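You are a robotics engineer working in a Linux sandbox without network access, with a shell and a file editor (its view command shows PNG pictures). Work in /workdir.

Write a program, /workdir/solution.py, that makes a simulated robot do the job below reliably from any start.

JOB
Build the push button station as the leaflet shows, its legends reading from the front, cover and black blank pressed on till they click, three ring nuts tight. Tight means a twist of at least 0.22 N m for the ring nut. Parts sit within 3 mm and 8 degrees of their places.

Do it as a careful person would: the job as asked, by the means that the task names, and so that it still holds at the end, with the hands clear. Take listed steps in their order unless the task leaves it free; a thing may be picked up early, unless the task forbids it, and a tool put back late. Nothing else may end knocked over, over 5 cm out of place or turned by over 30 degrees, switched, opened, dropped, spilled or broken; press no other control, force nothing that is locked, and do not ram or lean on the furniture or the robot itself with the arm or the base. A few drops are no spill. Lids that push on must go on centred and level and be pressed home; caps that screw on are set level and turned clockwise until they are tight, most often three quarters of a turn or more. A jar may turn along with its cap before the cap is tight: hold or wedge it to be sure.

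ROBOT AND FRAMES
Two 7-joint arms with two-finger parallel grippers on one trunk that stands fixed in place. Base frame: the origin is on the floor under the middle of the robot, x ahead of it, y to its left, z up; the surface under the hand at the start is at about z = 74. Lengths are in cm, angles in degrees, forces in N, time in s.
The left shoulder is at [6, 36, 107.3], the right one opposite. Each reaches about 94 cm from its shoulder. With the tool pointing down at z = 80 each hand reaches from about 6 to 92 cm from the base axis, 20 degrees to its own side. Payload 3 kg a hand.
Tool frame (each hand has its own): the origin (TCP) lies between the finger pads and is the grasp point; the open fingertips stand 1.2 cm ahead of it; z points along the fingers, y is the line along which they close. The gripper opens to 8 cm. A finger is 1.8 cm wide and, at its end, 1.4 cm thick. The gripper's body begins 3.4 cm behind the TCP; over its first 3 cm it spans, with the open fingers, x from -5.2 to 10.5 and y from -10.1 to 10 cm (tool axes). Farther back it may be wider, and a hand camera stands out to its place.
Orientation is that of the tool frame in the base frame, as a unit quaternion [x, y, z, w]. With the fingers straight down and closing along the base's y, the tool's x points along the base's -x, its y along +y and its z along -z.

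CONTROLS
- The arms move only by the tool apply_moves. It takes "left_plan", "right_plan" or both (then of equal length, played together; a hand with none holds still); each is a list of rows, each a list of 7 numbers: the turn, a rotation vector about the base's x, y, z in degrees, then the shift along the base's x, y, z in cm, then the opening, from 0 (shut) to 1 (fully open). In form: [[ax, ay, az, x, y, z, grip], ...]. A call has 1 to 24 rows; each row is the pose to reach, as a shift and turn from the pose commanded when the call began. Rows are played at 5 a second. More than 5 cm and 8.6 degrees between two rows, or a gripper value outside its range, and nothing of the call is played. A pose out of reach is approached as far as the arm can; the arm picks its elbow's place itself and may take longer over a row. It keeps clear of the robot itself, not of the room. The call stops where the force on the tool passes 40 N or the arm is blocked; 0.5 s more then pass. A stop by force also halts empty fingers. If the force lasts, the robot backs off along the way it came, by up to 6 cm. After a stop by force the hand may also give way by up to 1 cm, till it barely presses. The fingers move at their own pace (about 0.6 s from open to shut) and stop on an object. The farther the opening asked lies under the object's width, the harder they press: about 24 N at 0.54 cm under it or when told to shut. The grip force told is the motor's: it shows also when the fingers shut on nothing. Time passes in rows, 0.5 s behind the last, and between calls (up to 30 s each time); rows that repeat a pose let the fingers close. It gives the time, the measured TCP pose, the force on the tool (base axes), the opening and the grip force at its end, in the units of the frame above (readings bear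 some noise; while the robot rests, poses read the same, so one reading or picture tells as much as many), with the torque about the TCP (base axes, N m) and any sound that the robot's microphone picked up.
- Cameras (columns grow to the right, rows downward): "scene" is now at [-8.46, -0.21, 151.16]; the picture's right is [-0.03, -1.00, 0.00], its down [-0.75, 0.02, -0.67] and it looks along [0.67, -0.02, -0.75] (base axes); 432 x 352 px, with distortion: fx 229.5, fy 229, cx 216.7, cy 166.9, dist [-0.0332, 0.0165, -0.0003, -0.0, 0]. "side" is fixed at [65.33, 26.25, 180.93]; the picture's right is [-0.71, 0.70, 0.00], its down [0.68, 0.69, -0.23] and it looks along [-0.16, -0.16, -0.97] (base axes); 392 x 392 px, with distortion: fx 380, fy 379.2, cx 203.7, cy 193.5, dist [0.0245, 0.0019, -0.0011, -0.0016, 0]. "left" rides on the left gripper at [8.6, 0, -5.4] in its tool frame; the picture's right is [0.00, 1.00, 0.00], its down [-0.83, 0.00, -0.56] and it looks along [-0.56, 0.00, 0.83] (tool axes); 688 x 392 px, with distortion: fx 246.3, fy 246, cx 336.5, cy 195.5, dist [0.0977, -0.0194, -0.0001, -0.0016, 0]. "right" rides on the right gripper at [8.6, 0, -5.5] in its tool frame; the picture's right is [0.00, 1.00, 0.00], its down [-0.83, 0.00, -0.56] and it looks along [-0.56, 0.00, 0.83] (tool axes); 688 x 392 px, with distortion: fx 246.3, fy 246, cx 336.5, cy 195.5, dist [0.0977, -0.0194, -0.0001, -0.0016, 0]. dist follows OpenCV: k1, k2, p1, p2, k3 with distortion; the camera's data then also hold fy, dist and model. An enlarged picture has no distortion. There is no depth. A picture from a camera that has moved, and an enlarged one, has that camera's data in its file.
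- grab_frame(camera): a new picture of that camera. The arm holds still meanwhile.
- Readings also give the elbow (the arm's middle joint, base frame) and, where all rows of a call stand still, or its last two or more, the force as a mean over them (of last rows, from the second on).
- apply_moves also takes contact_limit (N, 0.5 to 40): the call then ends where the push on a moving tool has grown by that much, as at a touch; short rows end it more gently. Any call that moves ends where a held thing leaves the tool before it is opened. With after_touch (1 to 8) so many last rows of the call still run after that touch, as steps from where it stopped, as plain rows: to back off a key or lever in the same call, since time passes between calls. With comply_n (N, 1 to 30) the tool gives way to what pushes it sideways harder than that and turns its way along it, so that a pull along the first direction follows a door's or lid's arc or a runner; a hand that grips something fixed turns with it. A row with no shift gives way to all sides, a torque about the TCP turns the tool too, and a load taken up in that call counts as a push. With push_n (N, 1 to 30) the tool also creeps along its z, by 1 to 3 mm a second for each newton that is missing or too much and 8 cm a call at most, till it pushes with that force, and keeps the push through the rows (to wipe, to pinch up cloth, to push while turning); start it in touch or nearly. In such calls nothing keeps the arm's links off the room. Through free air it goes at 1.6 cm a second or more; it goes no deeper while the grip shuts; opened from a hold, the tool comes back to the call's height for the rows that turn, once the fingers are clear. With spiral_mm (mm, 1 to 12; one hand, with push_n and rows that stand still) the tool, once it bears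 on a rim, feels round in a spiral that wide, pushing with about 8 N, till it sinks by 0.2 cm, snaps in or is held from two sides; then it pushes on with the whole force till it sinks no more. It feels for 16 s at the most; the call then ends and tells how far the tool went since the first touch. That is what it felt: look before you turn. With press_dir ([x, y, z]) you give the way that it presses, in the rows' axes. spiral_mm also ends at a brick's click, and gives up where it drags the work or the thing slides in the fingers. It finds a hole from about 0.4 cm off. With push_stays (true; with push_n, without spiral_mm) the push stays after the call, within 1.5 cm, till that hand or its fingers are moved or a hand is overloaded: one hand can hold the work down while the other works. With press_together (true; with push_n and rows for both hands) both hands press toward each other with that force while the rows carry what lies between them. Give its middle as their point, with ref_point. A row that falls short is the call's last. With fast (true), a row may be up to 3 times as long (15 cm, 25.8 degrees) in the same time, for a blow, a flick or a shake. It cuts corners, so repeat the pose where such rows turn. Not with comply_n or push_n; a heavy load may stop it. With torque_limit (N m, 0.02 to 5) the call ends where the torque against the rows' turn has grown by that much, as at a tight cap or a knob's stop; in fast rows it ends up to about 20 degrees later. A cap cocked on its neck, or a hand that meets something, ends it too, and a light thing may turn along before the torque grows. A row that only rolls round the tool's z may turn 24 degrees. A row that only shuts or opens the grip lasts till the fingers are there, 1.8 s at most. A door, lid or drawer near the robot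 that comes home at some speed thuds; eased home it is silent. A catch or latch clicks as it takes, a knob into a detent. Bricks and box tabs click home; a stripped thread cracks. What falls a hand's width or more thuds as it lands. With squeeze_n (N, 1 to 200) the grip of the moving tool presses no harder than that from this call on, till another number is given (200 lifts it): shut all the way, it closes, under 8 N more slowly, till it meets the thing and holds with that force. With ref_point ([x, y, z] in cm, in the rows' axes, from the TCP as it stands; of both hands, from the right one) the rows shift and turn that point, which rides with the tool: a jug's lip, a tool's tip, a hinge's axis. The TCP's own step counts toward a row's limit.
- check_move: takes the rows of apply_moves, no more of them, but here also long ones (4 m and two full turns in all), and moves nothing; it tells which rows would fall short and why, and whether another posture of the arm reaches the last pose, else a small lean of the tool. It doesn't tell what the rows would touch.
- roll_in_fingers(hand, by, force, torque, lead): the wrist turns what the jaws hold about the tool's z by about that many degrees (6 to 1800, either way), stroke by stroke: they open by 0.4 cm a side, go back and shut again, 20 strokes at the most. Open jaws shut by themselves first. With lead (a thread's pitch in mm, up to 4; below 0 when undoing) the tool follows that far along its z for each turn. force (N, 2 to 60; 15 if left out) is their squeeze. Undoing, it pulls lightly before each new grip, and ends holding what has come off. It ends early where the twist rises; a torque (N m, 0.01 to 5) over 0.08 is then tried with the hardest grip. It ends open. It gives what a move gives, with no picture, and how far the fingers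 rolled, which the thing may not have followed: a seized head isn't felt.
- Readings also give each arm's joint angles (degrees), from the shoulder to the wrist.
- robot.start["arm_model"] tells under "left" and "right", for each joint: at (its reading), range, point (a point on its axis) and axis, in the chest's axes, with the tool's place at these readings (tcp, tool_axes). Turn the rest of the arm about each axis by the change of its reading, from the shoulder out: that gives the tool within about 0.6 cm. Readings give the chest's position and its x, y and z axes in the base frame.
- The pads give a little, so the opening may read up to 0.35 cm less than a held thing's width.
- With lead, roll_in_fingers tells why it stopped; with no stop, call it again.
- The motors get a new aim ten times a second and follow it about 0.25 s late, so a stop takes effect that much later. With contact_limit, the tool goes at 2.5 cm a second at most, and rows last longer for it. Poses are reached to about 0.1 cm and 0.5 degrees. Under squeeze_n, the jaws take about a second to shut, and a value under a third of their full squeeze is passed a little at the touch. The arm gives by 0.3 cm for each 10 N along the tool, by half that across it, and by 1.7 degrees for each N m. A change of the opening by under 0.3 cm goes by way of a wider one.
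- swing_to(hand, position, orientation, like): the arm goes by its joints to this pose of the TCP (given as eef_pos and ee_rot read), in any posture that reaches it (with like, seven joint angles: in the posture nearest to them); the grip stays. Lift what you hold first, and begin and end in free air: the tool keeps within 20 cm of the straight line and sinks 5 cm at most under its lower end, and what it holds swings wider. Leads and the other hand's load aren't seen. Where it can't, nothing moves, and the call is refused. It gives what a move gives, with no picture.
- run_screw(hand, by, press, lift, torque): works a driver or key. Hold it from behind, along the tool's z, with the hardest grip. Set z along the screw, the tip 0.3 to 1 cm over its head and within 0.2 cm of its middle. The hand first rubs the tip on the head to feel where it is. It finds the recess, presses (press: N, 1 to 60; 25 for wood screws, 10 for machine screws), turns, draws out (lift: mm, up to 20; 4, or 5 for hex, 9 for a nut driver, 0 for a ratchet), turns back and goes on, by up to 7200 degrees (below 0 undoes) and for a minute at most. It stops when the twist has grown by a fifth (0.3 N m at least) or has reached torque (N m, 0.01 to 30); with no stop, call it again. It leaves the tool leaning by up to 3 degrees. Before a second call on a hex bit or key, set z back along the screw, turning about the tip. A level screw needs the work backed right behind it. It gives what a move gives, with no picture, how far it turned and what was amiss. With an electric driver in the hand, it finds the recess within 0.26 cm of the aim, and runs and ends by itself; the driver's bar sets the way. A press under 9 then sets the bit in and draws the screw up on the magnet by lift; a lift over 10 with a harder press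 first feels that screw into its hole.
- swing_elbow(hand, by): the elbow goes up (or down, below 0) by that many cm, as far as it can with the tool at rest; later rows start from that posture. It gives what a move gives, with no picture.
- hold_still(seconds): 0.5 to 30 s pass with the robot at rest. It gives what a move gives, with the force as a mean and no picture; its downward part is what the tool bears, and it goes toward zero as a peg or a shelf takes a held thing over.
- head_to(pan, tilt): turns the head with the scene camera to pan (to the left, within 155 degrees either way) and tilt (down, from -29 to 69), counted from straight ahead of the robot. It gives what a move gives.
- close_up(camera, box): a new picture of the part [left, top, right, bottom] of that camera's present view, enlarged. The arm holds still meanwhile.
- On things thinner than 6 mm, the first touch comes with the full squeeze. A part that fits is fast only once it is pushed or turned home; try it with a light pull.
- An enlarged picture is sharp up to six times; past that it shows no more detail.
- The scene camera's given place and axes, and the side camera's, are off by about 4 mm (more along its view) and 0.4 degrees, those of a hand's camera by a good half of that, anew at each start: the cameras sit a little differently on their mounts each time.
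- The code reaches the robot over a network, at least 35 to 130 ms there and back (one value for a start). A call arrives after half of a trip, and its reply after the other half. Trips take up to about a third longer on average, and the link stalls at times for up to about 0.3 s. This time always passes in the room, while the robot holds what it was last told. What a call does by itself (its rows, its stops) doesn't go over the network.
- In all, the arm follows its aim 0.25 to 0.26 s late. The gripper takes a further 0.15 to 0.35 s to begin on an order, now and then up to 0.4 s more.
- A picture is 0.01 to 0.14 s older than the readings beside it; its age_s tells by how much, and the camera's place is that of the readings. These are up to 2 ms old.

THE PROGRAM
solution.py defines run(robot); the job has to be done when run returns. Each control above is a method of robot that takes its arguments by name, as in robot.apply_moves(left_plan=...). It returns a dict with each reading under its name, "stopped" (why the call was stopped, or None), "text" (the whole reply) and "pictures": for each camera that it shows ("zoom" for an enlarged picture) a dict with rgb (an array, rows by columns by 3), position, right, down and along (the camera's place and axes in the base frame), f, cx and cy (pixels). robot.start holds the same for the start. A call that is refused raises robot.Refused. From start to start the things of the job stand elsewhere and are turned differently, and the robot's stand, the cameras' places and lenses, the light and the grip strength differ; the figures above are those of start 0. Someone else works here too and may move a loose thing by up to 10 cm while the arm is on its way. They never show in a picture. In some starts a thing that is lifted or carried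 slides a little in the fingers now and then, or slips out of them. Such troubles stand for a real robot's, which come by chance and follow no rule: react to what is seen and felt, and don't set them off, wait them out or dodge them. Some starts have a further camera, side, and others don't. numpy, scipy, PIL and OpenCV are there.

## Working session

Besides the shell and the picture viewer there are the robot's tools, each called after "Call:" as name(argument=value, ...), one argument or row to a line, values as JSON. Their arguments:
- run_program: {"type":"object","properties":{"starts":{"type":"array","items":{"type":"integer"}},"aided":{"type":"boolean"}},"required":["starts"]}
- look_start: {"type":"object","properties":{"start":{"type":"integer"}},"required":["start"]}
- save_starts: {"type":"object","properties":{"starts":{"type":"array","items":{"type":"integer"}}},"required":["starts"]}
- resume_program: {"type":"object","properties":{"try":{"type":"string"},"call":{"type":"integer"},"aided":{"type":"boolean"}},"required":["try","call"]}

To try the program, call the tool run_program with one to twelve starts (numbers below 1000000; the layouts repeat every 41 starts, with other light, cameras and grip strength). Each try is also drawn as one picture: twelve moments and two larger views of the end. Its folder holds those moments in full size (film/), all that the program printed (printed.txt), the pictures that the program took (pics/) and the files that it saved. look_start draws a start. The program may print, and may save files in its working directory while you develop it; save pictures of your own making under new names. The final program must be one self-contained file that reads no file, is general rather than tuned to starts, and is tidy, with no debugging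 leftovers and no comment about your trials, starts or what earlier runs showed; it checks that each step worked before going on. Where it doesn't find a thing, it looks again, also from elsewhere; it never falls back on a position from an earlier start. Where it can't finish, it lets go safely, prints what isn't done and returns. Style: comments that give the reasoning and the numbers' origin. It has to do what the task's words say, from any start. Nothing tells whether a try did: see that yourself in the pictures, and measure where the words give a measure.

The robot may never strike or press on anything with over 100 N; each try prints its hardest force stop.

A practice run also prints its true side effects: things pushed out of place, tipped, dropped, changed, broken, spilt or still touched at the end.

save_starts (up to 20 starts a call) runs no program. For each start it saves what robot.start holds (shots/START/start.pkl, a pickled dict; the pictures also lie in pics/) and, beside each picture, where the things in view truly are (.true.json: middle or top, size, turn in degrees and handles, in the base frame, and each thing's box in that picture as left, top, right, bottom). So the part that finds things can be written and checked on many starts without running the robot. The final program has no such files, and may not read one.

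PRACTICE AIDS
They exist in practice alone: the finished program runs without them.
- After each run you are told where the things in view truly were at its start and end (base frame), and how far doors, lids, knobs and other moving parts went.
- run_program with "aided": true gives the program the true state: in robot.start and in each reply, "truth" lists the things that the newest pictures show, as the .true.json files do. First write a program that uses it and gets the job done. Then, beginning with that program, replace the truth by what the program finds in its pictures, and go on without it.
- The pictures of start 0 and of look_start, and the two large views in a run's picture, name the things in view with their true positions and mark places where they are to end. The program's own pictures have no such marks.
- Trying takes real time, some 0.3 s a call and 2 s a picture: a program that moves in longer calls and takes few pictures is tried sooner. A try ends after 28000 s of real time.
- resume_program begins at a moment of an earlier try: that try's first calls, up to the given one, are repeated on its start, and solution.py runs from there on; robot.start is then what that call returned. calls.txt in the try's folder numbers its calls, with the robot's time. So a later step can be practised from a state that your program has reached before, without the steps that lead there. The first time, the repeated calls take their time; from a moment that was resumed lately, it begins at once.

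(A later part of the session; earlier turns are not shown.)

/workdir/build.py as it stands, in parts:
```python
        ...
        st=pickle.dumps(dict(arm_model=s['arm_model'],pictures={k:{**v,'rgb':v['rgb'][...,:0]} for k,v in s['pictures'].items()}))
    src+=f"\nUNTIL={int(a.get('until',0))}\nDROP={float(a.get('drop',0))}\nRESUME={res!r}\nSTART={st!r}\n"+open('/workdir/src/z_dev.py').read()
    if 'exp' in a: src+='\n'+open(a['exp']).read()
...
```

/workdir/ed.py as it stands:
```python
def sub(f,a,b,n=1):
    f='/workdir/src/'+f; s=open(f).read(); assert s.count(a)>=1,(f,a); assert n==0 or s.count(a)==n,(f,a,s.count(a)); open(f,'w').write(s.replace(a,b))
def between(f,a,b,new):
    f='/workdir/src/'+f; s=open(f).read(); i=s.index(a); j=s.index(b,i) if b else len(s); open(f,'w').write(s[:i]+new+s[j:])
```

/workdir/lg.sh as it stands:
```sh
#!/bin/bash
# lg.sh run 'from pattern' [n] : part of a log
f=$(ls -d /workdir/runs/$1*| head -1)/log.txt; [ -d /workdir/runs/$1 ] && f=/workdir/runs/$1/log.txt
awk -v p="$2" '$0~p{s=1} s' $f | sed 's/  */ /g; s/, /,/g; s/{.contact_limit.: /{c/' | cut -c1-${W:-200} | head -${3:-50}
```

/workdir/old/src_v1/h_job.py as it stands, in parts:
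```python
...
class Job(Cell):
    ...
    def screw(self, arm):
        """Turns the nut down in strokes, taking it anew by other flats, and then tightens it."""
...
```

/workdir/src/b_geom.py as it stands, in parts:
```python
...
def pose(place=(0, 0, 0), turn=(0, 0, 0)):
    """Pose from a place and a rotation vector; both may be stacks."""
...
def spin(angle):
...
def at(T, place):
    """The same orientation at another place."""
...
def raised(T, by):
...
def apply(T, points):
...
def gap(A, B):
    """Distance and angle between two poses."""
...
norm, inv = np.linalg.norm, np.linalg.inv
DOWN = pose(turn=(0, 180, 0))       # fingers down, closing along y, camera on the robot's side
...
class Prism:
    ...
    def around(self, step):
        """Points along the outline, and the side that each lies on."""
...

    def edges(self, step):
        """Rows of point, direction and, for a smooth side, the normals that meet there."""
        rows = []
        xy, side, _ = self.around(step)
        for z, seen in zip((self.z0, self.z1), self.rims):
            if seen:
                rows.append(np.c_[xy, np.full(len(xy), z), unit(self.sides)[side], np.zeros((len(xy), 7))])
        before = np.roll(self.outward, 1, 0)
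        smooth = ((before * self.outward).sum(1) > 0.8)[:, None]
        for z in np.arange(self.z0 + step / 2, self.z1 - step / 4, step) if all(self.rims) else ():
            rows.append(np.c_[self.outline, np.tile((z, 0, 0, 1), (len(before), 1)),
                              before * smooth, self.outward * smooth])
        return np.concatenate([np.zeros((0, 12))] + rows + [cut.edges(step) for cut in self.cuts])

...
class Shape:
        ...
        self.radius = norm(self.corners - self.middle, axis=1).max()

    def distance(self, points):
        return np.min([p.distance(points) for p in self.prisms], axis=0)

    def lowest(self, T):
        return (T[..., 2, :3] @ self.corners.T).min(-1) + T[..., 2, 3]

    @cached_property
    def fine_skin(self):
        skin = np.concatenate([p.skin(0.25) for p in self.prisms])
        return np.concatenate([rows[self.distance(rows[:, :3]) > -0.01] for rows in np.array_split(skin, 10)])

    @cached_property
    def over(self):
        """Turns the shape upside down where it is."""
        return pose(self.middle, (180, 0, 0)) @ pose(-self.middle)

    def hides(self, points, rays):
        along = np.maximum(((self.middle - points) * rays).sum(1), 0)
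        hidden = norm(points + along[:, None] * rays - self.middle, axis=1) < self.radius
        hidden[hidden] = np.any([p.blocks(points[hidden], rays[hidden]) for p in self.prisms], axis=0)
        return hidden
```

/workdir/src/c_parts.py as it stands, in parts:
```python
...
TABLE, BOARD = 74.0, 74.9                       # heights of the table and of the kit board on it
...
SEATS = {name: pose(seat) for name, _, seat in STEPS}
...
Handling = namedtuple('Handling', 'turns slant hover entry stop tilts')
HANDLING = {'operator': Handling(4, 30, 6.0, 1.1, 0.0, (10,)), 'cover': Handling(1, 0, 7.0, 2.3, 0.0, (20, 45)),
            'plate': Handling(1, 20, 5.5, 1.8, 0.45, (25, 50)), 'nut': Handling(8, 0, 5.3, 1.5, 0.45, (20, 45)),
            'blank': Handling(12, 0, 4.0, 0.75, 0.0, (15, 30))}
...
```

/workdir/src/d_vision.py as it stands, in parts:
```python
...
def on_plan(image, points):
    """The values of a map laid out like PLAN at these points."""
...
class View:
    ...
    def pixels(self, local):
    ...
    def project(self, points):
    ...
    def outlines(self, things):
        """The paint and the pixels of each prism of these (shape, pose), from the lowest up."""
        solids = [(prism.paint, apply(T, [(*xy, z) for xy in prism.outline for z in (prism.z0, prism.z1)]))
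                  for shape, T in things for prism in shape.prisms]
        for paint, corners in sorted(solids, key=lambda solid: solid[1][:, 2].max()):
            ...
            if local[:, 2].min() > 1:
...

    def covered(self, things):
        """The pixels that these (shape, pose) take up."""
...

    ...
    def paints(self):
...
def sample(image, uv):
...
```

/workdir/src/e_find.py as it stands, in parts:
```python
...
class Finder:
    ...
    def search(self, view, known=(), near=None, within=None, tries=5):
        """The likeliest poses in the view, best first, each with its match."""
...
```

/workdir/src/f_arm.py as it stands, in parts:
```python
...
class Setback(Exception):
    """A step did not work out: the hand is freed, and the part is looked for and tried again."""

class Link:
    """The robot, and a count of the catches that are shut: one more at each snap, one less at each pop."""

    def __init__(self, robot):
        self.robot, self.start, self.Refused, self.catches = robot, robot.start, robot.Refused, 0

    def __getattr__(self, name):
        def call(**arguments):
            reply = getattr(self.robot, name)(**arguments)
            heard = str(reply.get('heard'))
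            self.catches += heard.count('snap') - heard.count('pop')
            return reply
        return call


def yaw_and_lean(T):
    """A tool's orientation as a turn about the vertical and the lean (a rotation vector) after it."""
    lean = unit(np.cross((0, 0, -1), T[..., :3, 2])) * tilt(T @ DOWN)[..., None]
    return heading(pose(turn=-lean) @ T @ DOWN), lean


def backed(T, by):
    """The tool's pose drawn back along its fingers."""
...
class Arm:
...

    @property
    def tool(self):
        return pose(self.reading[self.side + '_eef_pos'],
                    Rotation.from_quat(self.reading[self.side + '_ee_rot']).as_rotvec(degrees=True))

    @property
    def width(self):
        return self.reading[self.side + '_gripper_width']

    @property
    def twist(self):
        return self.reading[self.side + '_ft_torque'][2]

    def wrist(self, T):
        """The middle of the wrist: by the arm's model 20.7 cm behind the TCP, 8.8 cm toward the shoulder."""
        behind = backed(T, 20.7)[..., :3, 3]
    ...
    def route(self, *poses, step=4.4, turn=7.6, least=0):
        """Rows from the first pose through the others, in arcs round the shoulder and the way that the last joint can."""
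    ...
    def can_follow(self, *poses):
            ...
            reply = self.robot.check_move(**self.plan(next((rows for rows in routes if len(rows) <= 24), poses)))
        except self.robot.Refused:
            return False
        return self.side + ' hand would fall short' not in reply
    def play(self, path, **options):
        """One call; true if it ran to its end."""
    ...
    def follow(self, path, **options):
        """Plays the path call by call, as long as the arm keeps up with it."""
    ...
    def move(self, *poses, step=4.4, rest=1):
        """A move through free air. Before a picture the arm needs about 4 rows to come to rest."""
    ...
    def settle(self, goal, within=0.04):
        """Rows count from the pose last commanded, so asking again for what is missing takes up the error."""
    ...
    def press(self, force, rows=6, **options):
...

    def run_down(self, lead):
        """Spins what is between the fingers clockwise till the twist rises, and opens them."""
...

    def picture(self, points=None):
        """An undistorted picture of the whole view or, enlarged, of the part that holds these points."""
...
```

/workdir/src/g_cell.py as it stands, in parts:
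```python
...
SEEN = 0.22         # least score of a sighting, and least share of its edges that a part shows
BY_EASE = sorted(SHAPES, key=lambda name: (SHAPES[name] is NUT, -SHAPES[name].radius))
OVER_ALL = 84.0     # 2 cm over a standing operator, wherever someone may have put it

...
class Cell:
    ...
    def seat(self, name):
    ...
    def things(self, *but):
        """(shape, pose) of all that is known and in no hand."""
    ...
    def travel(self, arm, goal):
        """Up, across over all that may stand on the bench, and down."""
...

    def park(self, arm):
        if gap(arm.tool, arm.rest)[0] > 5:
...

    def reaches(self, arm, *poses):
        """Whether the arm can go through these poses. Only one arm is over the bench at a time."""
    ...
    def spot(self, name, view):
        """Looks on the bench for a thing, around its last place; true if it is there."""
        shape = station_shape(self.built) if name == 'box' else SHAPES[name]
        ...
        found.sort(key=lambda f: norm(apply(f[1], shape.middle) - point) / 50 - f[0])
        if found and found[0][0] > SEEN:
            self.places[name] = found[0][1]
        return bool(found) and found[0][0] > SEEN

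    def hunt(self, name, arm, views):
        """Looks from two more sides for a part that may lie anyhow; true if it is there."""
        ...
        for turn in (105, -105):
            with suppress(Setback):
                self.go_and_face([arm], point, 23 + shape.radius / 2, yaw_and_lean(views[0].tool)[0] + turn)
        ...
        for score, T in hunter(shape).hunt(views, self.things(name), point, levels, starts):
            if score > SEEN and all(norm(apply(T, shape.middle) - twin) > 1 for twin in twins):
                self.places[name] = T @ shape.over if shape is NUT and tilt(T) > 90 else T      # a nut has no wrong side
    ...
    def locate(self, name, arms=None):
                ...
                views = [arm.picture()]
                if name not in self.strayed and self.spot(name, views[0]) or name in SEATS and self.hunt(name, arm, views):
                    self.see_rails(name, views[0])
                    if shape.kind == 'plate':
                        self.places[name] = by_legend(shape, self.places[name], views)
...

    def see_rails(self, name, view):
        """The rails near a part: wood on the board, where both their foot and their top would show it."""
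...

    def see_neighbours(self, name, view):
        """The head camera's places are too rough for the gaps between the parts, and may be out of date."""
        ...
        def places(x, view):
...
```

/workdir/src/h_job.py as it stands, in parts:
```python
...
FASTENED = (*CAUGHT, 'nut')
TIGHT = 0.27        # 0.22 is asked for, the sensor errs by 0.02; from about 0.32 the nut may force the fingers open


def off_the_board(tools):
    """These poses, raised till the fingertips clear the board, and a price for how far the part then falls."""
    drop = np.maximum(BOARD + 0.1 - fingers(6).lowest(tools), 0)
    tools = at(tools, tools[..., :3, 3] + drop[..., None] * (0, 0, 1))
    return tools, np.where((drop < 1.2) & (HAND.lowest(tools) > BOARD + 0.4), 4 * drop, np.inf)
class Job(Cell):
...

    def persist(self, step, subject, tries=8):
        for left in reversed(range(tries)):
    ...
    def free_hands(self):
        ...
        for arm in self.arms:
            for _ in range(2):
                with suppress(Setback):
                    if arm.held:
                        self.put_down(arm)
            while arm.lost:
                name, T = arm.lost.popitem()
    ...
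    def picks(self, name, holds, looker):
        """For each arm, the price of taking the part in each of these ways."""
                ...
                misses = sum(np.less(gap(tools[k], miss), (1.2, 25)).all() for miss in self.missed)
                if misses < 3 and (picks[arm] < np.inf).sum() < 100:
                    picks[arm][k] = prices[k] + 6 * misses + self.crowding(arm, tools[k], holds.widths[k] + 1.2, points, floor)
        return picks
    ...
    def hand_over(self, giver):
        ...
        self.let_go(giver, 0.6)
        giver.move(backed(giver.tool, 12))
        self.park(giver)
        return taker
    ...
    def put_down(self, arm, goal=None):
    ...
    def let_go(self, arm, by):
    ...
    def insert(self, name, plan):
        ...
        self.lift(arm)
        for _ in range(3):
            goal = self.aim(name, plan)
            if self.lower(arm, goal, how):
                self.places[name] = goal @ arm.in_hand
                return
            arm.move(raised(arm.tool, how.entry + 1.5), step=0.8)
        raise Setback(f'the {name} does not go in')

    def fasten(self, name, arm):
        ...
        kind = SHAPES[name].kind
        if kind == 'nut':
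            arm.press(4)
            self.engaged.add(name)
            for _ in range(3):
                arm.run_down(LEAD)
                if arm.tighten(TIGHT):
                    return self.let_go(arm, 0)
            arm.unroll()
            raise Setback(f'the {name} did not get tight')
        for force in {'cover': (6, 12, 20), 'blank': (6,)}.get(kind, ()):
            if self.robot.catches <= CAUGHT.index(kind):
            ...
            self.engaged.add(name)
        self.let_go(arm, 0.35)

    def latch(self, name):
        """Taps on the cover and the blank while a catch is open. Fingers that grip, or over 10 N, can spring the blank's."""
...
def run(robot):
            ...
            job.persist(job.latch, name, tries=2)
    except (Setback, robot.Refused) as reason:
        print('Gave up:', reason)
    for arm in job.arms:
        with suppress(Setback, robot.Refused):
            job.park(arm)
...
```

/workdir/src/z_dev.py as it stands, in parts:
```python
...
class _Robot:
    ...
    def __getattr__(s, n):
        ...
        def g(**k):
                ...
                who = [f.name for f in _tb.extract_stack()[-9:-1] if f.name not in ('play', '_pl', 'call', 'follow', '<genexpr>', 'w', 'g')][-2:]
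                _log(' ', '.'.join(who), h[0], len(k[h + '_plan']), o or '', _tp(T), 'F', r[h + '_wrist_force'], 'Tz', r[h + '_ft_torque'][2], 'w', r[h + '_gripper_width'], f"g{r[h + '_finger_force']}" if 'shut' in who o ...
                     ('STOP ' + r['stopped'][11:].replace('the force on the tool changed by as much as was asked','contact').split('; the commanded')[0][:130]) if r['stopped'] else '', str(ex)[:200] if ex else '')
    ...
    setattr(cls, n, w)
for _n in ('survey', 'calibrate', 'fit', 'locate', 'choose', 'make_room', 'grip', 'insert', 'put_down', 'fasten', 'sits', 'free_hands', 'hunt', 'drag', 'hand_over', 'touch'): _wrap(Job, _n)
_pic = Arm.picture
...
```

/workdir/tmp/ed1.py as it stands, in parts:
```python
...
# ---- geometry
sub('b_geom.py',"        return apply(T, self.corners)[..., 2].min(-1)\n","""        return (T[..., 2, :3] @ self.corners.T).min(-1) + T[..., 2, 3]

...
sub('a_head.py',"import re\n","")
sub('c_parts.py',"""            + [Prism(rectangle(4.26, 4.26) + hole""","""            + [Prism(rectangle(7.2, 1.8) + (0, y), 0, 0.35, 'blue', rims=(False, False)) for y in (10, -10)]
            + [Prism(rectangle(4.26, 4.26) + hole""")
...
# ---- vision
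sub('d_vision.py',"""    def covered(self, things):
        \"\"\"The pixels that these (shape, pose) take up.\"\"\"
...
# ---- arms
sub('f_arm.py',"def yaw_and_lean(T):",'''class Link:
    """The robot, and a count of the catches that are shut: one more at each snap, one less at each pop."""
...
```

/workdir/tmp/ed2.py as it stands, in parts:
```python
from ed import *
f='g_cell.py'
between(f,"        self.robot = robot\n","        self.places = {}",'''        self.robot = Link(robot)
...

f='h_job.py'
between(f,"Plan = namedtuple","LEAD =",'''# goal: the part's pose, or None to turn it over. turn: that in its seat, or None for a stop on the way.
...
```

```bash
cd /workdir && cp -r src old/src_v3 && cat > tmp/p.py <<'E'
from ed import *
# ---- shapes / pictures
sub('b_geom.py','''    def edges(self, step):
        """Rows of point, direction''','''    @cached_property
    def frame(self):
        """Points along both rims."""
        xy = np.r_[self.outline, self.around(4)[0]]
        return np.concatenate([np.c_[xy, np.full(len(xy), z)] for z in (self.z0, self.z1)])

    def edges(self, step):
        """Rows of point, direction''')
between('d_vision.py','        solids = [(prism.paint','    def covered','''        solids = [(prism.paint, apply(T, prism.frame)) for shape, T in things for prism in shape.prisms]
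        for paint, frame in sorted(solids, key=lambda solid: solid[1][:, 2].max()):
            local = apply(inv(self.camera), frame)
            uv = np.round(self.pixels(local[local[:, 2] > 1])).astype(np.int32)
            if len(uv):
                yield paint, cv2.fillConvexPoly(np.zeros(self.rgb.shape[:2], np.uint8), cv2.convexHull(uv), 1) > 0

''')
sub('c_parts.py',"'plate': Handling(1, 20, 5.5, 1.8, 0.45,","'plate': Handling(1, 20, 5.5, 1.8, 0.7,")
# ---- link
between('f_arm.py','class Link','def yaw_and_lean','''class Link:
    """The robot, and a count of the catches that are shut: one more at each snap, one less at each pop."""

    def __init__(self, robot):
        self.robot, self.start, self.catches = robot, robot.start, 0

    def __getattr__(self, name):
        def call(**arguments):
            try:
                reply = getattr(self.robot, name)(**arguments)
            except self.robot.Refused as refusal:
                raise Setback(f'{name} was refused: {refusal}') from refusal
            heard = str(reply.get('heard'))
            self.catches += heard.count('snap') - heard.count('pop')
            return reply
        return call


''')
sub('f_arm.py','except self.robot.Refused:\n            return False','except Setback:\n            return False')
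between('f_arm.py','    def run_down','    def picture','''    def turn(self, angle, step, about, **options):
        """Turns the tool clockwise round the vertical through a point; true if nothing stopped it."""
        angles = np.linspace(0, angle, int(np.ceil(abs(angle) / step)) + 1)[1:]
        return self.play(pose(about) @ spin(-angles) @ pose(-about) @ self.tool, **options)

    def unroll(self, to=0):
        """Rolls the last joint to about this angle, by whole eighths of a turn: from one flat of a nut to another."""
        angle = 45 * round((to - self.wound) / 45)
        self.play(self.tool @ spin(angle * np.minimum(np.arange(1, 14) / 11, 1)))

    def swing(self, goal):
        """Goes to the goal by the joints, into a plain posture: rows alone can wind joints up to their ends."""
        x, y, _ = goal[:3, 3] - self.shoulder
        bearing = -self.sign * np.degrees(np.arctan2(y, x))
        self.reading = self.robot.swing_to(hand=self.side, position=goal[:3, 3].tolist(),
                                           orientation=Rotation.from_matrix(goal[:3, :3]).as_quat().tolist(),
                                           like=[bearing, -25, 0, 140, 0, 65, bearing])

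    def open(self, opening):
        self.held, self.opening = None, min(opening, 8.0)
        self.play([self.tool])

    def shut(self, force=200):
        self.opening = 0.0
        self.play([self.tool], squeeze_n=force)
        self.span = self.width

''')
sub('f_arm.py','''    def wrist(self, T):''','''    @property
    def joints(self):
        return np.array(self.reading[self.side + '_joint angles'])

    @property
    def wound(self):
        """How far the last joint is rolled clockwise from the middle of its range."""
        return -self.sign * self.joints[6]

    @property
    def contortion(self):
        """How far upper arm or forearm is rolled; under 45 degrees in a plain posture with the tool down."""
        return abs(self.joints[[2, 4]]).max()

    def wrist(self, T):''')
# ---- cell
between('g_cell.py','    def park','    def reaches','''    def straighten(self, arm, goal):
        """Swings an arm that rows have wound up. A swing strays by up to 20 cm, so it begins that high."""
        rise = max(OVER_ALL + 20 - arm.tool[2, 3], 0)
        arm.follow(arm.route(arm.tool, raised(arm.tool, rise), step=2), contact_limit=15)
        arm.swing(goal)

    def park(self, arm):
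        if gap(arm.tool, arm.rest)[0] > 5 and arm.contortion < 100:
            with suppress(Setback):
                self.travel(arm, arm.rest)
        if gap(arm.tool, arm.rest)[0] > 5 or arm.contortion > 45:
            self.straighten(arm, arm.rest)

''')
sub('g_cell.py','''OVER_ALL =''','''SURE = 0.36         # least score of a sighting that is acted on; true ones have 0.42 and more
OVER_ALL =''')
sub('g_cell.py','''around its last place; true if it is there."""''','''around its last place; gives the score, 0 if it isn't there."""''')
sub('g_cell.py','''        if found and found[0][0] > SEEN:
            self.places[name] = found[0][1]
        return bool(found) and found[0][0] > SEEN
''','''        if not found or found[0][0] < SEEN:
            return 0
        score, self.places[name] = found[0]
        return score
''')
sub('g_cell.py',"if score > SEEN and all(norm","if score > SURE and all(norm")
sub('g_cell.py','''                if name not in self.strayed and self.spot(name, views[0]) or name in SEATS and self.hunt(name, arm, views):
                    self.see_rails(name, views[0])
''','''                plain = name not in self.strayed and self.spot(name, views[0]) > (SURE if name in SEATS else 0)
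                if plain or name in SEATS and self.hunt(name, arm, views):
                    self.see_rails(name, views)
''')
between('g_cell.py','    def see_rails','    def see_neighbours','''    def see_rails(self, name, views):
        """The rails near a part: wood on the board, where both their foot and their top would show it."""
        spots = np.mgrid[-8:8:0.2, -8:8:0.2, 0:1].reshape(3, -1).T + (*self.places[name][:2, 3], BOARD)
        found = np.zeros(len(spots), bool)
        for view in views:
            wood = view.paints['wood'] * ~view.covered(view.hand + self.things())
            found |= (sample(wood, view.project(spots + [[(0, 0, 0.15)], [(0, 0, 0.75)]])) > 0.5).all(0)
        spots = spots[found & on_plan(self.board, spots)]
        self.rails = np.r_[spots + (0, 0, 0.4), spots + (0, 0, 0.85)]

''')
# ---- job
between('h_job.py','LEAD = ','CAUGHT','')
sub('h_job.py','TIGHT = 0.27        # 0.22 is asked for, the sensor errs by 0.02; from about 0.32 the nut may force the fingers open',
 '''TIGHT = 0.28        # 0.22 is asked for, the sensor errs by 0.02; from about 0.32 the nut may force the fingers open
GENTLE = 10         # a squeeze under which the fingers slip over a nut's corners at about 0.2 N m''')
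sub('h_job.py','def persist(self, step, subject, tries=8)','def persist(self, step, subject, tries=12)')
sub('h_job.py','''            for _ in range(2):
                with suppress(Setback):
                    if arm.held:
                        self.put_down(arm)
''','''            for _ in range(3):
                with suppress(Setback):
                    if arm.held and arm.contortion > 100:
                        self.straighten(arm, at(DOWN, (45, 20 * arm.sign, OVER_ALL + 16)))
                    if arm.held:
                        self.put_down(arm)
''')
sub('h_job.py','''if misses < 3 and (picks[arm] < np.inf).sum() < 100:
                    picks[arm][k] = prices[k] + 6 * misses +''','''if misses < 2 and (picks[arm] < np.inf).sum() < 100:
                    picks[arm][k] = prices[k] + 15 * misses +''')
sub('h_job.py','''        giver.move(backed(giver.tool, 12))
''','''        for arm in (giver, taker):
            arm.follow(arm.route(arm.tool, backed(arm.tool, 9)))
''')
between('h_job.py','''            self.engaged.add(name)
            for _ in range(3):
                arm.run_down''',"        for force in {'cover'",'''            self.engaged.add(name)
            axis = np.r_[(arm.tool @ arm.in_hand)[:2, 3], self.seat(name)[2, 3] + 1.55]
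            arm.held = None
            self.run_down(name, arm, axis)
            self.tighten(name, arm, axis)
            return self.let_go(arm, 0.6)
''')
sub('h_job.py','''    def latch(self, name):''','''    def run_down(self, name, arm, axis):
        """Screws a nut down in half turns till the twist rises. It takes three turns, at 1.5 mm each.

        axis: where the TCP takes each new grip, with the fingertips 0.3 cm over the plate.
        """
        for stroke in range(14):
            if stroke:
                arm.open(5.2)
                arm.unroll(to=-85)
                arm.settle(at(spin(yaw_and_lean(arm.tool)[0]) @ DOWN, axis), 0.05)
                arm.shut(GENTLE)
                if abs(arm.width - 3.8) > 0.45:
                    raise Setback(f'the fingers shut to {arm.width:.1f} cm on the {name}')
            angle = np.clip(100 - arm.wound, 5, 176)
            if not arm.turn(angle, 7.5, axis, squeeze_n=GENTLE, push_n=3, torque_limit=0.1) or arm.twist > 0.1:
                return
        raise Setback(f'the {name} does not come down')

    def tighten(self, name, arm, axis):
        """The seat is all but rigid (0.2 N m a degree), so the full grip meets it slowly and the twist is read at rest."""
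        # The fingers have slipped past the flats. Turned back, they find them again and ease the nut.
        arm.turn(-20, 4, axis)
        arm.shut()
        for _ in range(5):
            if not arm.turn(12, 0.5, axis, torque_limit=0.12):
                break
        twists = []
        for _ in range(20):
            arm.play([arm.tool] * 2)
            twists.append(arm.twist)
            if len(twists) > 1 and min(twists[-2:]) > TIGHT - 0.03 and np.mean(twists[-2:]) > TIGHT:
                return
            if twists[-1] < TIGHT:
                arm.turn(0.8, 0.8, axis)
        if np.convolve(twists, np.ones(4) / 4).max() < TIGHT - 0.03:
            raise Setback(f'the {name} did not get tight')

    def latch(self, name):''')
sub('h_job.py','except (Setback, robot.Refused) as reason','except Setback as reason')
sub('h_job.py','suppress(Setback, robot.Refused)','suppress(Setback)')
sub('z_dev.py',"'hand_over', 'touch')","'hand_over', 'touch', 'straighten', 'tighten')")
sub('z_dev.py',"if 'shut' in who or 'tighten' in who else ''","if 'shut' in who or 'turn' in who else ''")
E
./py tmp/p.py && grep -n "Refused\|unwind\|LEAD" src/*.py; python3 build.py
```

```text
src/f_arm.py:18:            except self.robot.Refused as refusal:
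src/z_dev.py:10:    def __init__(s, r): s._r = r; s.start = r.start; s.Refused = r.Refused
src/z_dev.py:16:            except s.Refused as e:
2085 lines
```

```bash
cd /workdir && grep -n "def run_down\|def tighten\|def straighten\|def swing\|def turn\|SURE" src/*.py && python3 build.py && tail -3 solution.py && ls runs | tail -2
```

```text
src/b_geom.py:40:def turn_between(A, B):
src/f_arm.py:171:    def turn(self, angle, step, about, **options):
src/f_arm.py:181:    def swing(self, goal):
src/g_cell.py:6:SURE = 0.36         # least score of a sighting that is acted on; true ones have 0.42 and more
src/g_cell.py:134:    def straighten(self, arm, goal):
src/g_cell.py:255:            if score > SURE and all(norm(apply(T, shape.middle) - twin) > 1 for twin in twins):
src/g_cell.py:292:                plain = name not in self.strayed and self.spot(name, views[0]) > (SURE if name in SEATS else 0)
src/h_job.py:407:    def run_down(self, name, arm, axis):
src/h_job.py:425:    def tighten(self, name, arm, axis):
2085 lines
    except KeyboardInterrupt: print('stopped as asked')
    except Exception: _log(_tb.format_exc()); print(_tb.format_exc()[-600:])
    _log('END', f"wall {_tm.time() - _S['t0']:.0f}"); print('t', _S['t'], 'wall', round(_tm.time() - _S['t0']))
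028_start8
029_start0
```

Call:
run_program(
  starts=[11,16],
  aided=true,
)

```text
start 11: the program ran to its end; ended at 954 s after 563 calls; force stops 0; side effects: none; picture: runs/030_start11/film.png
truly, at the start (base frame, cm): white button operator middle [36.8, 16.2, 78.3], turned -47.0 degrees; white legend plate middle [39.0, -33.0, 75.9], turned -90.0 degrees; green button operator middle [37.7, 9.4, 78.3], turned 125.0 degrees; green legend plate middle [39.0, -40.0, 75.9], turned -90.0 degrees; red button operator middle [62.5, 22.7, 78.3], turned 36.0 degrees; red legend plate middle [39.0, -26.0, 75.9], turned -90.0 degrees; station cover middle [59.8, -8.0, 76.5], turned -90.0 degrees; ring nut middle [50.0, -27.5, 75.4], turned -90.0 degrees; ring nut middle [55.0, -33.7, 75.4], turned -90.0 degrees; ring nut middle [50.0, -39.9, 75.4], turned -90.0 degrees; black hole blank middle [58.9, 13.5, 75.7], turned 140.0 degrees; station box middle [48.0, -7.0, 76.8], turned -90.0 degrees; green kit board middle [49.0, -8.0, 75.0], turned -90.0 degrees; leaflet middle [77.4, 2.7, 87.3], turned -87.0 degrees
truly, at the end (base frame, cm): white button operator middle [47.6, 1.8, 79.0], turned -2.0 degrees; white legend plate middle [48.2, 1.8, 79.9], turned -91.0 degrees; green button operator middle [47.6, -4.7, 79.0], turned 88.0 degrees; green legend plate middle [48.2, -4.7, 79.9], turned -89.0 degrees; red button operator middle [47.6, -11.2, 79.0], turned -2.0 degrees; red legend plate middle [48.1, -11.2, 79.9], turned -88.0 degrees; station cover middle [48.0, -8.0, 79.1], turned -90.0 degrees; ring nut middle [47.6, 1.8, 80.6], turned -145.0 degrees; ring nut middle [47.6, -4.7, 80.6], turned -102.0 degrees; ring nut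 middle [47.6, -11.2, 80.6], turned -58.0 degrees; black hole blank middle [47.6, -17.7, 79.9], turned -146.0 degrees; blue work shirt middle [61.7, -57.7, 78.4]
Setback: the white operator is no longer where it was
The station is built.
t 953.6 wall 1241

start 16: the program ran to its end; ended at 1126 s after 628 calls; force stops 0; side effects: none; picture: runs/030_start16/film.png
truly, at the start (base frame, cm): white button operator middle [64.1, 11.7, 77.3], turned 56.0 degrees; white legend plate middle [34.0, -43.0, 75.9], turned -90.0 degrees; green button operator middle [42.6, 12.6, 78.3], turned -122.0 degrees; green legend plate middle [34.0, -50.0, 75.9], turned -90.0 degrees; red button operator middle [69.2, 10.5, 77.4], turned -37.0 degrees; red legend plate middle [34.0, -36.0, 75.9], turned -90.0 degrees; station cover middle [54.8, -18.0, 76.5], turned -90.0 degrees; ring nut middle [45.0, -37.5, 75.4], turned -90.0 degrees; ring nut middle [51.2, -40.4, 75.4], turned 27.0 degrees; ring nut middle [44.6, -47.4, 75.4], turned -41.0 degrees; black hole blank middle [55.0, 2.0, 75.7], turned -90.0 degrees; station box middle [43.0, -17.0, 76.8], turned -90.0 degrees; green kit board middle [44.0, -18.0, 75.0], turned -90.0 degrees; leaflet middle [76.5, -18.0, 87.3], turned -89.0 degrees
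truly, at the end (base frame, cm): white button operator middle [42.7, -8.2, 79.0], turned -92.0 degrees; white legend plate middle [43.3, -8.2, 79.9], turned -89.0 degrees; green button operator middle [42.6, -14.7, 79.0], turned -92.0 degrees; green legend plate middle [43.3, -14.7, 79.9], turned -90.0 degrees; red button operator middle [42.6, -21.2, 79.0], turned -92.0 degrees; red legend plate middle [43.2, -21.2, 79.9], turned -91.0 degrees; station cover middle [43.0, -17.9, 79.1], turned -90.0 degrees; ring nut middle [42.6, -21.2, 80.6], turned 165.0 degrees; ring nut middle [42.6, -14.7, 80.6], turned 32.0 degrees; ring nut middle [42.7, -8.2, 80.6], turned -60.0 degrees; black hole blank middle [42.5, -27.7, 79.9], turned -166.0 degrees; blue work shirt middle [56.7, -67.7, 78.4]
Setback: the green nut slipped out of the fingers
Setback: the fingers shut to 0.0 cm on the red nut
The station is built.
t 1125.8 wall 1466
```

```bash
cd /workdir && W=175 ./lg.sh 030_start11 'FASTEN white nut' 62 | grep -v "run_down.open"; grep -n "heard" runs/030_start1[16]/log.txt | sed 's/  */ /g' | awk '{print $1,$3,$4,$(NF-3),$(NF-2),$(NF-1),$NF}' | cut -c1-140
```

```text
[261 417s] FASTEN white nut right (wall 394)
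[262 419s] fasten.press r 6 {'push_n': 4,'press_dir': [0,0,-1]} [47.53 1.77 81.74] y44.8 l0.5 F [0.4,-1.1,4.9] Tz -0.02 w 3.75 
[263 421s] run_down.turn r 10 {'squeeze_n': 10,'push_n': 3,'torque_limit': 0.1} [47.54 1.84 81.71] y-27.1 l0.2 F [0.4,-2.4,1.4] Tz 0.06 w 3.78 g11.1 
[265 426s] run_down.unroll r 13 [47.52 1.87 81.66] y152.8 l0.4 F [0.0,0.1,-0.4] Tz 0.01 w 5.18 
[266 427s] run_down.settle r 2 [47.51 1.78 81.56] y152.8 l0.4 F [-0.2,0.0,0.3] Tz 0.0 w 5.18 
[267 428s] run_down.settle r 2 [47.56 1.84 81.67] y152.8 l0.3 F [-0.3,-0.3,-0.9] Tz 0.02 w 5.18 
[268 429s] run_down.settle r 2 [47.53 1.83 81.56] y152.8 l0.3 F [-0.4,-0.3,-0.5] Tz -0.02 w 5.18 
[269 430s] run_down.settle r 2 [47.68 1.82 81.67] y152.8 l0.4 F [-0.3,-0.3,-0.7] Tz 0.03 w 5.18 
[270 431s] run_down.settle r 2 [47.54 1.85 81.57] y152.8 l0.3 F [0.4,0.4,-1.2] Tz 0.01 w 5.18 
[271 433s] run_down.shut r 1 {'squeeze_n': 10} [47.54 1.84 81.57] y152.8 l0.3 F [0.5,0.3,-0.5] Tz -0.03 w 3.78 g8.2 
[272 438s] run_down.turn r 23 {'squeeze_n': 10,'push_n': 3,'torque_limit': 0.1} [47.63 1.78 81.49] y-19.5 l0.1 F [-0.8,0.1,2.8] Tz 0.02 w 3.78 g8.5 
[274 442s] run_down.unroll r 13 [47.62 1.73 81.5 ] y160.8 l0.6 F [0.1,0.5,-0.1] Tz 0.01 w 5.19 
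[275 443s] run_down.settle r 2 [47.63 1.8 81.56] y160.8 l0.2 F [0.0,-0.5,-0.1] Tz 0.01 w 5.19 
[276 444s] run_down.settle r 2 [47.63 1.8 81.56] y160.8 l0.2 F [0.3,-0.1,-0.5] Tz 0.02 w 5.19 
[277 445s] run_down.settle r 2 [47.53 1.81 81.67] y160.8 l0.5 F [0.4,-0.1,-0.6] Tz 0.0 w 5.19 
[278 446s] run_down.settle r 2 [47.56 1.81 81.62] y160.8 l0.2 F [0.8,-0.5,0.3] Tz 0.02 w 5.19 
[279 448s] run_down.shut r 1 {'squeeze_n': 10} [47.56 1.79 81.62] y160.8 l0.2 F [0.4,0.6,0.2] Tz 0.04 w 3.76 g10.6 
[280 453s] run_down.turn r 24 {'squeeze_n': 10,'push_n': 3,'torque_limit': 0.1} [47.65 1.78 81.54] y-15.5 l0.2 F [-0.5,-0.2,3.9] Tz 0.01 w 3.76 g10.6 
[282 458s] run_down.unroll r 13 [47.7 1.82 81.44] y164.8 l0.4 F [-0.1,-0.5,0.1] Tz 0.0 w 5.16 
[283 459s] run_down.settle r 2 [47.57 1.84 81.52] y164.7 l0.3 F [0.1,0.1,-0.1] Tz 0.0 w 5.16 
[284 460s] run_down.settle r 2 [47.54 1.82 81.63] y164.7 l0.3 F [0.0,0.4,0.0] Tz -0.01 w 5.16 
[285 461s] run_down.shut r 1 {'squeeze_n': 10} [47.53 1.81 81.62] y164.7 l0.3 F [-0.2,-0.7,0.1] Tz 0.0 w 3.76 g8.4 
[286 467s] run_down.turn r 24 {'squeeze_n': 10,'push_n': 3,'torque_limit': 0.1} [47.67 1.8 81.52] y-11.4 l0.2 F [-0.6,-0.9,3.4] Tz -0.04 w 3.76 g7.6 
[288 471s] run_down.unroll r 13 [47.7 1.84 81.47] y124.1 l0.3 F [-0.4,0.5,-0.5] Tz -0.01 w 5.18 
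[289 472s] run_down.settle r 2 [47.6 1.84 81.49] y124.1 l0.3 F [-0.9,0.4,-0.5] Tz -0.01 w 5.18 
[290 473s] run_down.settle r 2 [47.59 1.79 81.62] y124.1 l0.3 F [0.2,0.0,0.5] Tz -0.01 w 5.18 
[291 475s] run_down.shut r 1 {'squeeze_n': 10} [47.61 1.76 81.61] y124.1 l0.3 F [0.3,-0.6,-0.4] Tz 0.01 w 3.76 g8.6 
[292 480s] run_down.turn r 21 {'squeeze_n': 10,'push_n': 3,'torque_limit': 0.1} [47.56 1.79 81.5 ] y-27.1 l0.2 F [0.3,0.0,1.4] Tz -0.01 w 3.76 g8.5 
[294 484s] run_down.unroll r 13 [47.49 1.88 81.48] y153.2 l0.4 F [-0.5,0.4,-0.4] Tz 0.02 w 5.17 
[295 485s] run_down.settle r 2 [47.52 1.79 81.54] y153.1 l0.4 F [0.4,-0.3,0.0] Tz 0.01 w 5.17 
[296 486s] run_down.settle r 2 [47.57 1.8 81.56] y153.1 l0.2 F [0.3,0.1,0.1] Tz -0.04 w 5.17 
[297 488s] run_down.shut r 1 {'squeeze_n': 10} [47.57 1.8 81.57] y153.1 l0.3 F [0.1,0.1,-0.7] Tz -0.01 w 3.78 g8.5 
[298 494s] run_down.turn r 24 {'squeeze_n': 10,'push_n': 3,'torque_limit': 0.1} [47.65 1.76 81.46] y-22.8 l0.4 F [0.2,-0.8,-0.1] Tz 0.0 w 3.78 g8.4 
[300 498s] run_down.unroll r 13 [47.62 1.9 81.42] y157.2 l0.4 F [0.1,0.0,-0.1] Tz -0.01 w 5.17 
[301 499s] run_down.settle r 2 [47.53 1.74 81.58] y157.2 l0.2 F [-1.0,-0.9,-0.5] Tz -0.01 w 5.17 
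[302 500s] run_down.settle r 2 [47.56 1.84 81.57] y157.0 l0.2 F [0.1,0.3,-0.5] Tz 0.0 w 5.17 
[303 502s] run_down.shut r 1 {'squeeze_n': 10} [47.6 1.8 81.56] y157.2 l0.1 F [-0.6,-1.2,1.0] Tz 0.02 w 3.79 g10.4 
[304 509s] run_down.turn r 24 {'squeeze_n': 10,'push_n': 3,'torque_limit': 0.1} [47.61 1.78 81.54] y5.0 l0.3 F [0.1,-0.7,1.2] Tz -0.11 w 3.79 g10.7 STOP row 22 (right hand): t
[304 509s] TIGHTEN white nut right (wall 547)
[305 511s] tighten.turn r 5 [47.61 1.8 81.54] y25.1 l0.2 F [0.2,0.7,0.9] Tz 0.01 w 3.79 g10.1 
[306 512s] tighten.shut r 1 {'squeeze_n': 200} [47.61 1.8 81.54] y25.0 l0.2 F [1.2,-0.3,-0.3] Tz 0.0 w 3.77 g21.1 
[307 517s] tighten.turn r 24 {'torque_limit': 0.12} [47.62 1.8 81.54] y13.1 l0.2 F [-0.2,0.3,0.4] Tz 0.04 w 3.77 g20.2 
[308 525s] tighten.turn r 24 {'torque_limit': 0.12} [47.62 1.79 81.54] y1.4 l0.2 F [-2.4,-1.7,0.9] Tz 0.13 w 3.77 g20.5 
[309 531s] tighten.turn r 24 {'torque_limit': 0.12} [47.62 1.78 81.54] y-6.1 l0.2 F [0.3,0.2,-0.7] Tz 0.01 w 3.77 g20.5 STOP row 16 (right hand): the torque grew by the amount
[310 532s] fasten.tighten r 2 [47.62 1.78 81.54] y-6.1 l0.2 F [-0.4,0.8,0.3] Tz -0.02 w 3.77 
[311 532s] tighten.turn r 1 [47.62 1.78 81.54] y-6.2 l0.2 F [0.8,-0.1,-0.1] Tz 0.24 w 3.77 g21.0 
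[312 533s] fasten.tighten r 2 [47.62 1.78 81.54] y-6.3 l0.2 F [0.0,0.3,0.1] Tz 0.28 w 3.77 
[313 534s] fasten.tighten r 2 [47.62 1.78 81.54] y-6.4 l0.2 F [0.2,-0.9,-0.5] Tz 0.21 w 3.77 
[314 535s] tighten.turn r 1 [47.62 1.78 81.54] y-7.0 l0.2 F [-0.4,-0.8,-0.2] Tz 0.21 w 3.77 g20.9 
[315 536s] fasten.tighten r 2 [47.62 1.78 81.54] y-7.1 l0.2 F [0.7,-0.6,0.1] Tz 0.24 w 3.77 
[316 537s] tighten.turn r 1 [47.62 1.78 81.54] y-8.0 l0.2 F [-0.2,-0.2,0.4] Tz 0.31 w 3.77 g20.8 
[317 538s] fasten.tighten r 2 [47.62 1.78 81.54] y-8.1 l0.2 F [1.0,0.4,-0.3] Tz 0.31 w 3.77 
[318 539s] fasten.tighten r 2 [47.62 1.78 81.54] y-8.1 l0.2 F [0.4,-1.1,1.3] Tz 0.19 w 3.77 
[319 540s] tighten.turn r 1 [47.62 1.78 81.54] y-8.7 l0.2 F [0.5,0.0,-0.5] Tz 0.25 w 3.77 g20.1 
[320 540s] fasten.tighten r 2 [47.62 1.78 81.54] y-8.8 l0.3 F [0.0,-0.5,-0.5] Tz 0.28 w 3.77 
[321 542s] fasten.tighten r 2 [47.62 1.78 81.54] y-8.9 l0.2 F [-0.8,-2.3,1.0] Tz 0.14 w 3.77 
runs/030_start11/log.txt:238:[159 lower.press r 0.0, -0.18], 'heard': 'snap'}
runs/030_start11/log.txt:756:[557 lower.feel l hand): contact {'heard': 'snap'}
runs/030_start16/log.txt:230:[158 lower.press r -0.01, -2.17], 'heard': 'snap'}
runs/030_start16/log.txt:572:[401 lower.press r 0.04, 0.01], 'heard': 'pop'}
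runs/030_start16/log.txt:574:[402 fasten.press r w 3.73 {'heard': 'snap'}
runs/030_start16/log.txt:575:[403 run_down.turn r 3.74 g12.1 {'heard': 'pop'}
runs/030_start16/log.txt:598:[426 run_down.shut r 3.8 g10.3 {'heard': 'snap'}
runs/030_start16/log.txt:599:[427 run_down.turn r 3.8 g10.8 {'heard': 'pop'}
runs/030_start16/log.txt:619:[447 run_down.turn r amount asked {'heard': 'snap'}
runs/030_start16/log.txt:723:[524 lower.feel r hand): contact {'heard': 'pop'}
runs/030_start16/log.txt:725:[525 fasten.press r w 3.77 {'heard': 'snap'}
runs/030_start16/log.txt:838:[623 lower.feel r hand): contact {'heard': 'snap'}
```

```bash
cd /workdir && cat > tq2.py <<'E'
import re,sys,glob
for f in sorted(glob.glob(f'/workdir/runs/{sys.argv[1]}*/log.txt')):
    print(f.split('/')[-2]); line=''
    for l in open(f):
        m=re.search(r'(\w+\.\w+) [lr] (\d+) .* y(\S+) l\S+ F \[(.*?)\] Tz (\S+) w (\S+) *(g\S+)?',l)
        if 'FASTEN' in l and 'nut' in l: line=l.split()[3]+':'; n=0; last=None
        if not m or not line: 
            if 'SETBACK' in l and line: print('  ',line,l.strip()); line=''
            continue
        if m[1]=='run_down.turn': n+=int(m[2])*7.4; last=(m[5],m[7],'STOP' in l)
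        if m[1]=='tighten.shut': line+=f' ~{n:.0f} {last} {m[7]} |'
        if m[1]=='tighten.turn' and int(m[2])>5: line+=f' [{float(m[3]):.0f} {m[5]}{"S" if "STOP" in l else ""}]'
        elif m[1]=='tighten.turn' and int(m[2])<3: line+=f' +{round(float(m[5])*100)}'
        if m[1]=='fasten.tighten': line+=f' {round(float(m[5])*100)}'; w=m[6]
        if m[1]=='let_go.open': print('  ',line,'w',w); line=''
E
./py tq2.py 030; grep -n -B12 "shut to 0.0" runs/030_start16/log.txt | sed 's/  */ /g; s/, /,/g' | cut -c1-190
```

```text
030_start11
   white: ~1110 ('-0.11', 'g10.7', True) g21.1 | [13 0.04] [1 0.13] [-6 0.01S] -2 +24 28 21 +21 24 +31 31 19 +25 28 14 +26 15 +35 30 30 w 3.77
   green: ~1125 ('-0.11', 'g10.7', True) g21.2 | [13 0.07] [1 0.17] [-6 -0.09S] -9 +21 17 +31 21 +24 26 +29 23 +27 23 +37 23 +34 20 +41 24 +37 33 31 w 3.76
   red: ~1095 ('0.02', 'g10.3', True) g20.2 | [-33 0.03] [-45 0.11] [-51 0.0S] -2 +20 24 +25 27 +27 19 +28 22 +30 26 +27 19 +30 21 +20 24 +28 25 +37 28 33 w 3.77
030_start16
   white: ~1132 ('0.01', 'g11.2', True) g34.5 | [14 0.06] [2 0.12] [-5 0.04S] -1 +25 24 +23 26 +30 25 +20 20 +32 25 +28 23 +38 23 +36 28 20 +39 22 +17 35 23 +43 21 +44 30 17 +32 21 +53 26 +47 40 w 3.73
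   green: ~1103 ('-0.03', 'g10.5', True) g34.8 | [-29 0.07] [-41 0.09] [-49 -0.04S] 0 +21 25 +21 18 +21 20 +28 17 +26 20 +26 24 +24 26 +26 21 +35 23 +34 21 +34 26 +36 38 w 3.75
   red: ~1154 ('-0.02', 'g10.3', True) g34.6 | [12 0.07] [-0 0.15] [-6 0.07S] -2 +20 15 +28 24 +18 26 +34 19 +25 15 +23 15 +34 17 +40 36 2 +41 30 25 +45 36 23 +46 43 31 w 3.74
665-[485 856s] plan right pick [ 45.1 -37.37 76.3 ] y90.7 l0.4 w 3.8 place ('[ 42.66 -21.09 81.43] y-0.1 l0.0',0) FINAL
666-[485 856s] GRIP red nut (wall 1054)
667-[486 862s] travel.move r 18 [ 45.07 -37.28 82.84] y90.8 l0.5 F [0.2,-0.4,-0.3] Tz 0.0 w 5.02 J [22,6,-22,157,8,18,-99] 
668-[487 862s] picture v56 tool differs [0.12 0.03 0.01] 0.18
669-[487 862s] fit#141 grip white nut v[56] q0.55 d[-0.01 -0.07 0.02] r[ 0.24 -0.36 -0.48] -> [ 45.09 -37.44 74.94] h90.2 t0.1 err [-0.01 -0.04 0.04] true y-90.0 t0
670-[487 862s] fit#142 best_fit white nut v[55,56] q0.54 d[-0.01 -0.03 0. ] r[ 0. 0. -0.4] -> [ 45.09 -37.41 74.9 ] h90.3 t0.0 err [-0.01 -0.01 0. ] true y-90.0 t0
671-[487 862s] fit#143 wide white nut v[55,56] q0.55 d[-0.01 -0.03 -0.02] r[ 0.65 -0.28 -0.43] -> [ 45.09 -37.4 74.9 ] h90.2 t0.5 err [-0.01 -0.01 0. ] true y-90.0 t0
672-[488 863s] grip.move r 2 [ 45.27 -37.37 79.76] y90.3 l0.3 F [-1.0,0.0,0.4] Tz 0.03 w 5.02 
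673-[489 866s] grip.feel r 9 {'contact_limit': 4} [ 44.95 -37.51 76.33] y90.3 l0.1 F [-0.4,0.3,0.5] Tz -0.01 w 5.02 
674-[490 867s] grip.settle r 2 [ 45.04 -37.53 76.33] y90.3 l0.1 F [0.4,0.1,0.5] Tz 0.0 w 5.02 
675-[491 868s] grip.settle r 2 [ 45.11 -37.37 76.29] y90.3 l0.1 F [0.4,-0.5,0.4] Tz -0.01 w 5.02 
676-[492 870s] take.shut r 1 {'squeeze_n': 200} [ 45.12 -37.32 76.27] y90.3 l0.3 F [-0.4,0.3,0.3] Tz -0.01 w 0.0 g27.3 
677:[492 870s] SETBACK Setback the fingers shut to 0.0 cm on the red nut
```

```bash
cd /workdir && cat > tmp/p.py <<'E'
from ed import *
between('h_job.py','TIGHT = ','\n\n\ndef off_the_board','''TIGHT, FIRM = 0.25, 0.31            # least and wanted twist: 0.22 is asked for, and the sensor errs by 0.02
GENTLE = 10                         # a squeeze under which the fingers slip over a nut's corners at about 0.2 N m''')
between('h_job.py',"""            axis = np.r_[(arm.tool @ arm.in_hand)""","        for force in {'cover'",'''            self.screw(name, arm)
''')
sub('h_job.py',"""        if kind == 'nut':
            arm.press(4)
            self.engaged.add(name)
""","""        if kind == 'nut':
            arm.press(4)
            self.engaged.add(name)
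""")
between('h_job.py','    def run_down','    def latch','''    def screw(self, name, arm):
        """Runs the held nut down in half turns, about three whole ones, and tightens it where the twist rises."""
        # Each new grip is on the nut's axis, with the fingertips 0.3 cm over the plate.
        axis = np.r_[(arm.tool @ arm.in_hand)[:2, 3], self.seat(name)[2, 3] + 1.55]
        arm.held = None
        for _ in range(14):
            free = arm.turn(np.clip(100 - arm.wound, 5, 176), 7.5, axis, squeeze_n=GENTLE, push_n=3, torque_limit=0.1)
            if (not free or arm.twist > 0.1) and self.tighten(arm, axis):
                return
            arm.open(5.2)
            arm.unroll(to=-85)
            arm.settle(at(spin(yaw_and_lean(arm.tool)[0]) @ DOWN, axis), 0.09)
            arm.shut(GENTLE)
            if abs(arm.width - 3.8) > 0.45:
                raise Setback(f'the fingers shut to {arm.width:.1f} cm on the {name}')
        raise Setback(f'the {name} did not get tight')

    @staticmethod
    def tighten(arm, axis):
        """Turns a seated nut on with the full grip, till it is firm or forces the fingers open; true if it is tight.

        The twist grows by about 0.012 N m a degree. Single readings scatter by 0.05, so four are averaged.
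        """
        arm.shut()
        twists, best = [0, 0, 0], 0
        while len(twists) < 30 and best < FIRM and arm.width < arm.span + 0.15:
            arm.turn(1.5, 1.5, axis)
            twists.append(arm.twist)
            best = max(best, np.mean(twists[-4:]))
        return best > TIGHT

''')
sub('h_job.py','        self.let_go(arm, 0.35)',"        self.let_go(arm, 0.6 if kind == 'nut' else 0.35)")
sub('z_dev.py',"'straighten', 'tighten')","'straighten')")
E
./py tmp/p.py; sed -n '/def fasten/,/def screw/p' src/h_job.py
cat > tq2.py <<'E'
import re,sys,glob
for f in sorted(glob.glob(f'/workdir/runs/{sys.argv[1]}*/log.txt')):
    print(f.split('/')[-2]); line=''
    for l in open(f):
        m=re.search(r'(\w+\.\w+) [lr] (\d+) .* y(\S+) l\S+ F \[(.*?)\] Tz (\S+) w (\S+) *(g\S+)?',l)
        if 'FASTEN' in l and 'nut' in l: line=l.split()[3]+':'; n=0; last=None
        if not m or not line: 
            if 'SETBACK' in l and line: print('  ',line,l.strip()); line=''
            continue
        if m[1]=='screw.turn': n+=(int(re.search(r'row (\d+)',l)[1]) if 'STOP' in l else int(m[2]))*7.4; last=m[5]+('S' if 'STOP' in l else '')
        if m[1]=='tighten.shut': line+=f' ~{n:.0f} {last} {m[7]} w{m[6]} {m[5]}|'
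        if m[1]=='tighten.turn': line+=f' {round(float(m[5])*100)}'; w=m[6]
        if m[1]=='let_go.open': print('  ',line,'w',w); line=''
E
python3 build.py drop=0.3
```

```text
    def fasten(self, name, arm):
        """Screws or presses the part home, if it is one of those, and lets go."""
        kind = SHAPES[name].kind
        if kind == 'nut':
            arm.press(4)
            self.engaged.add(name)
            self.screw(name, arm)
        for force in {'cover': (6, 12, 20), 'blank': (6,)}.get(kind, ()):
            if self.robot.catches <= CAUGHT.index(kind):
                arm.press(force, 10)
        if kind in CAUGHT and self.robot.catches > CAUGHT.index(kind):
            self.engaged.add(name)
        self.let_go(arm, 0.6 if kind == 'nut' else 0.35)

    def screw(self, name, arm):
2075 lines
```

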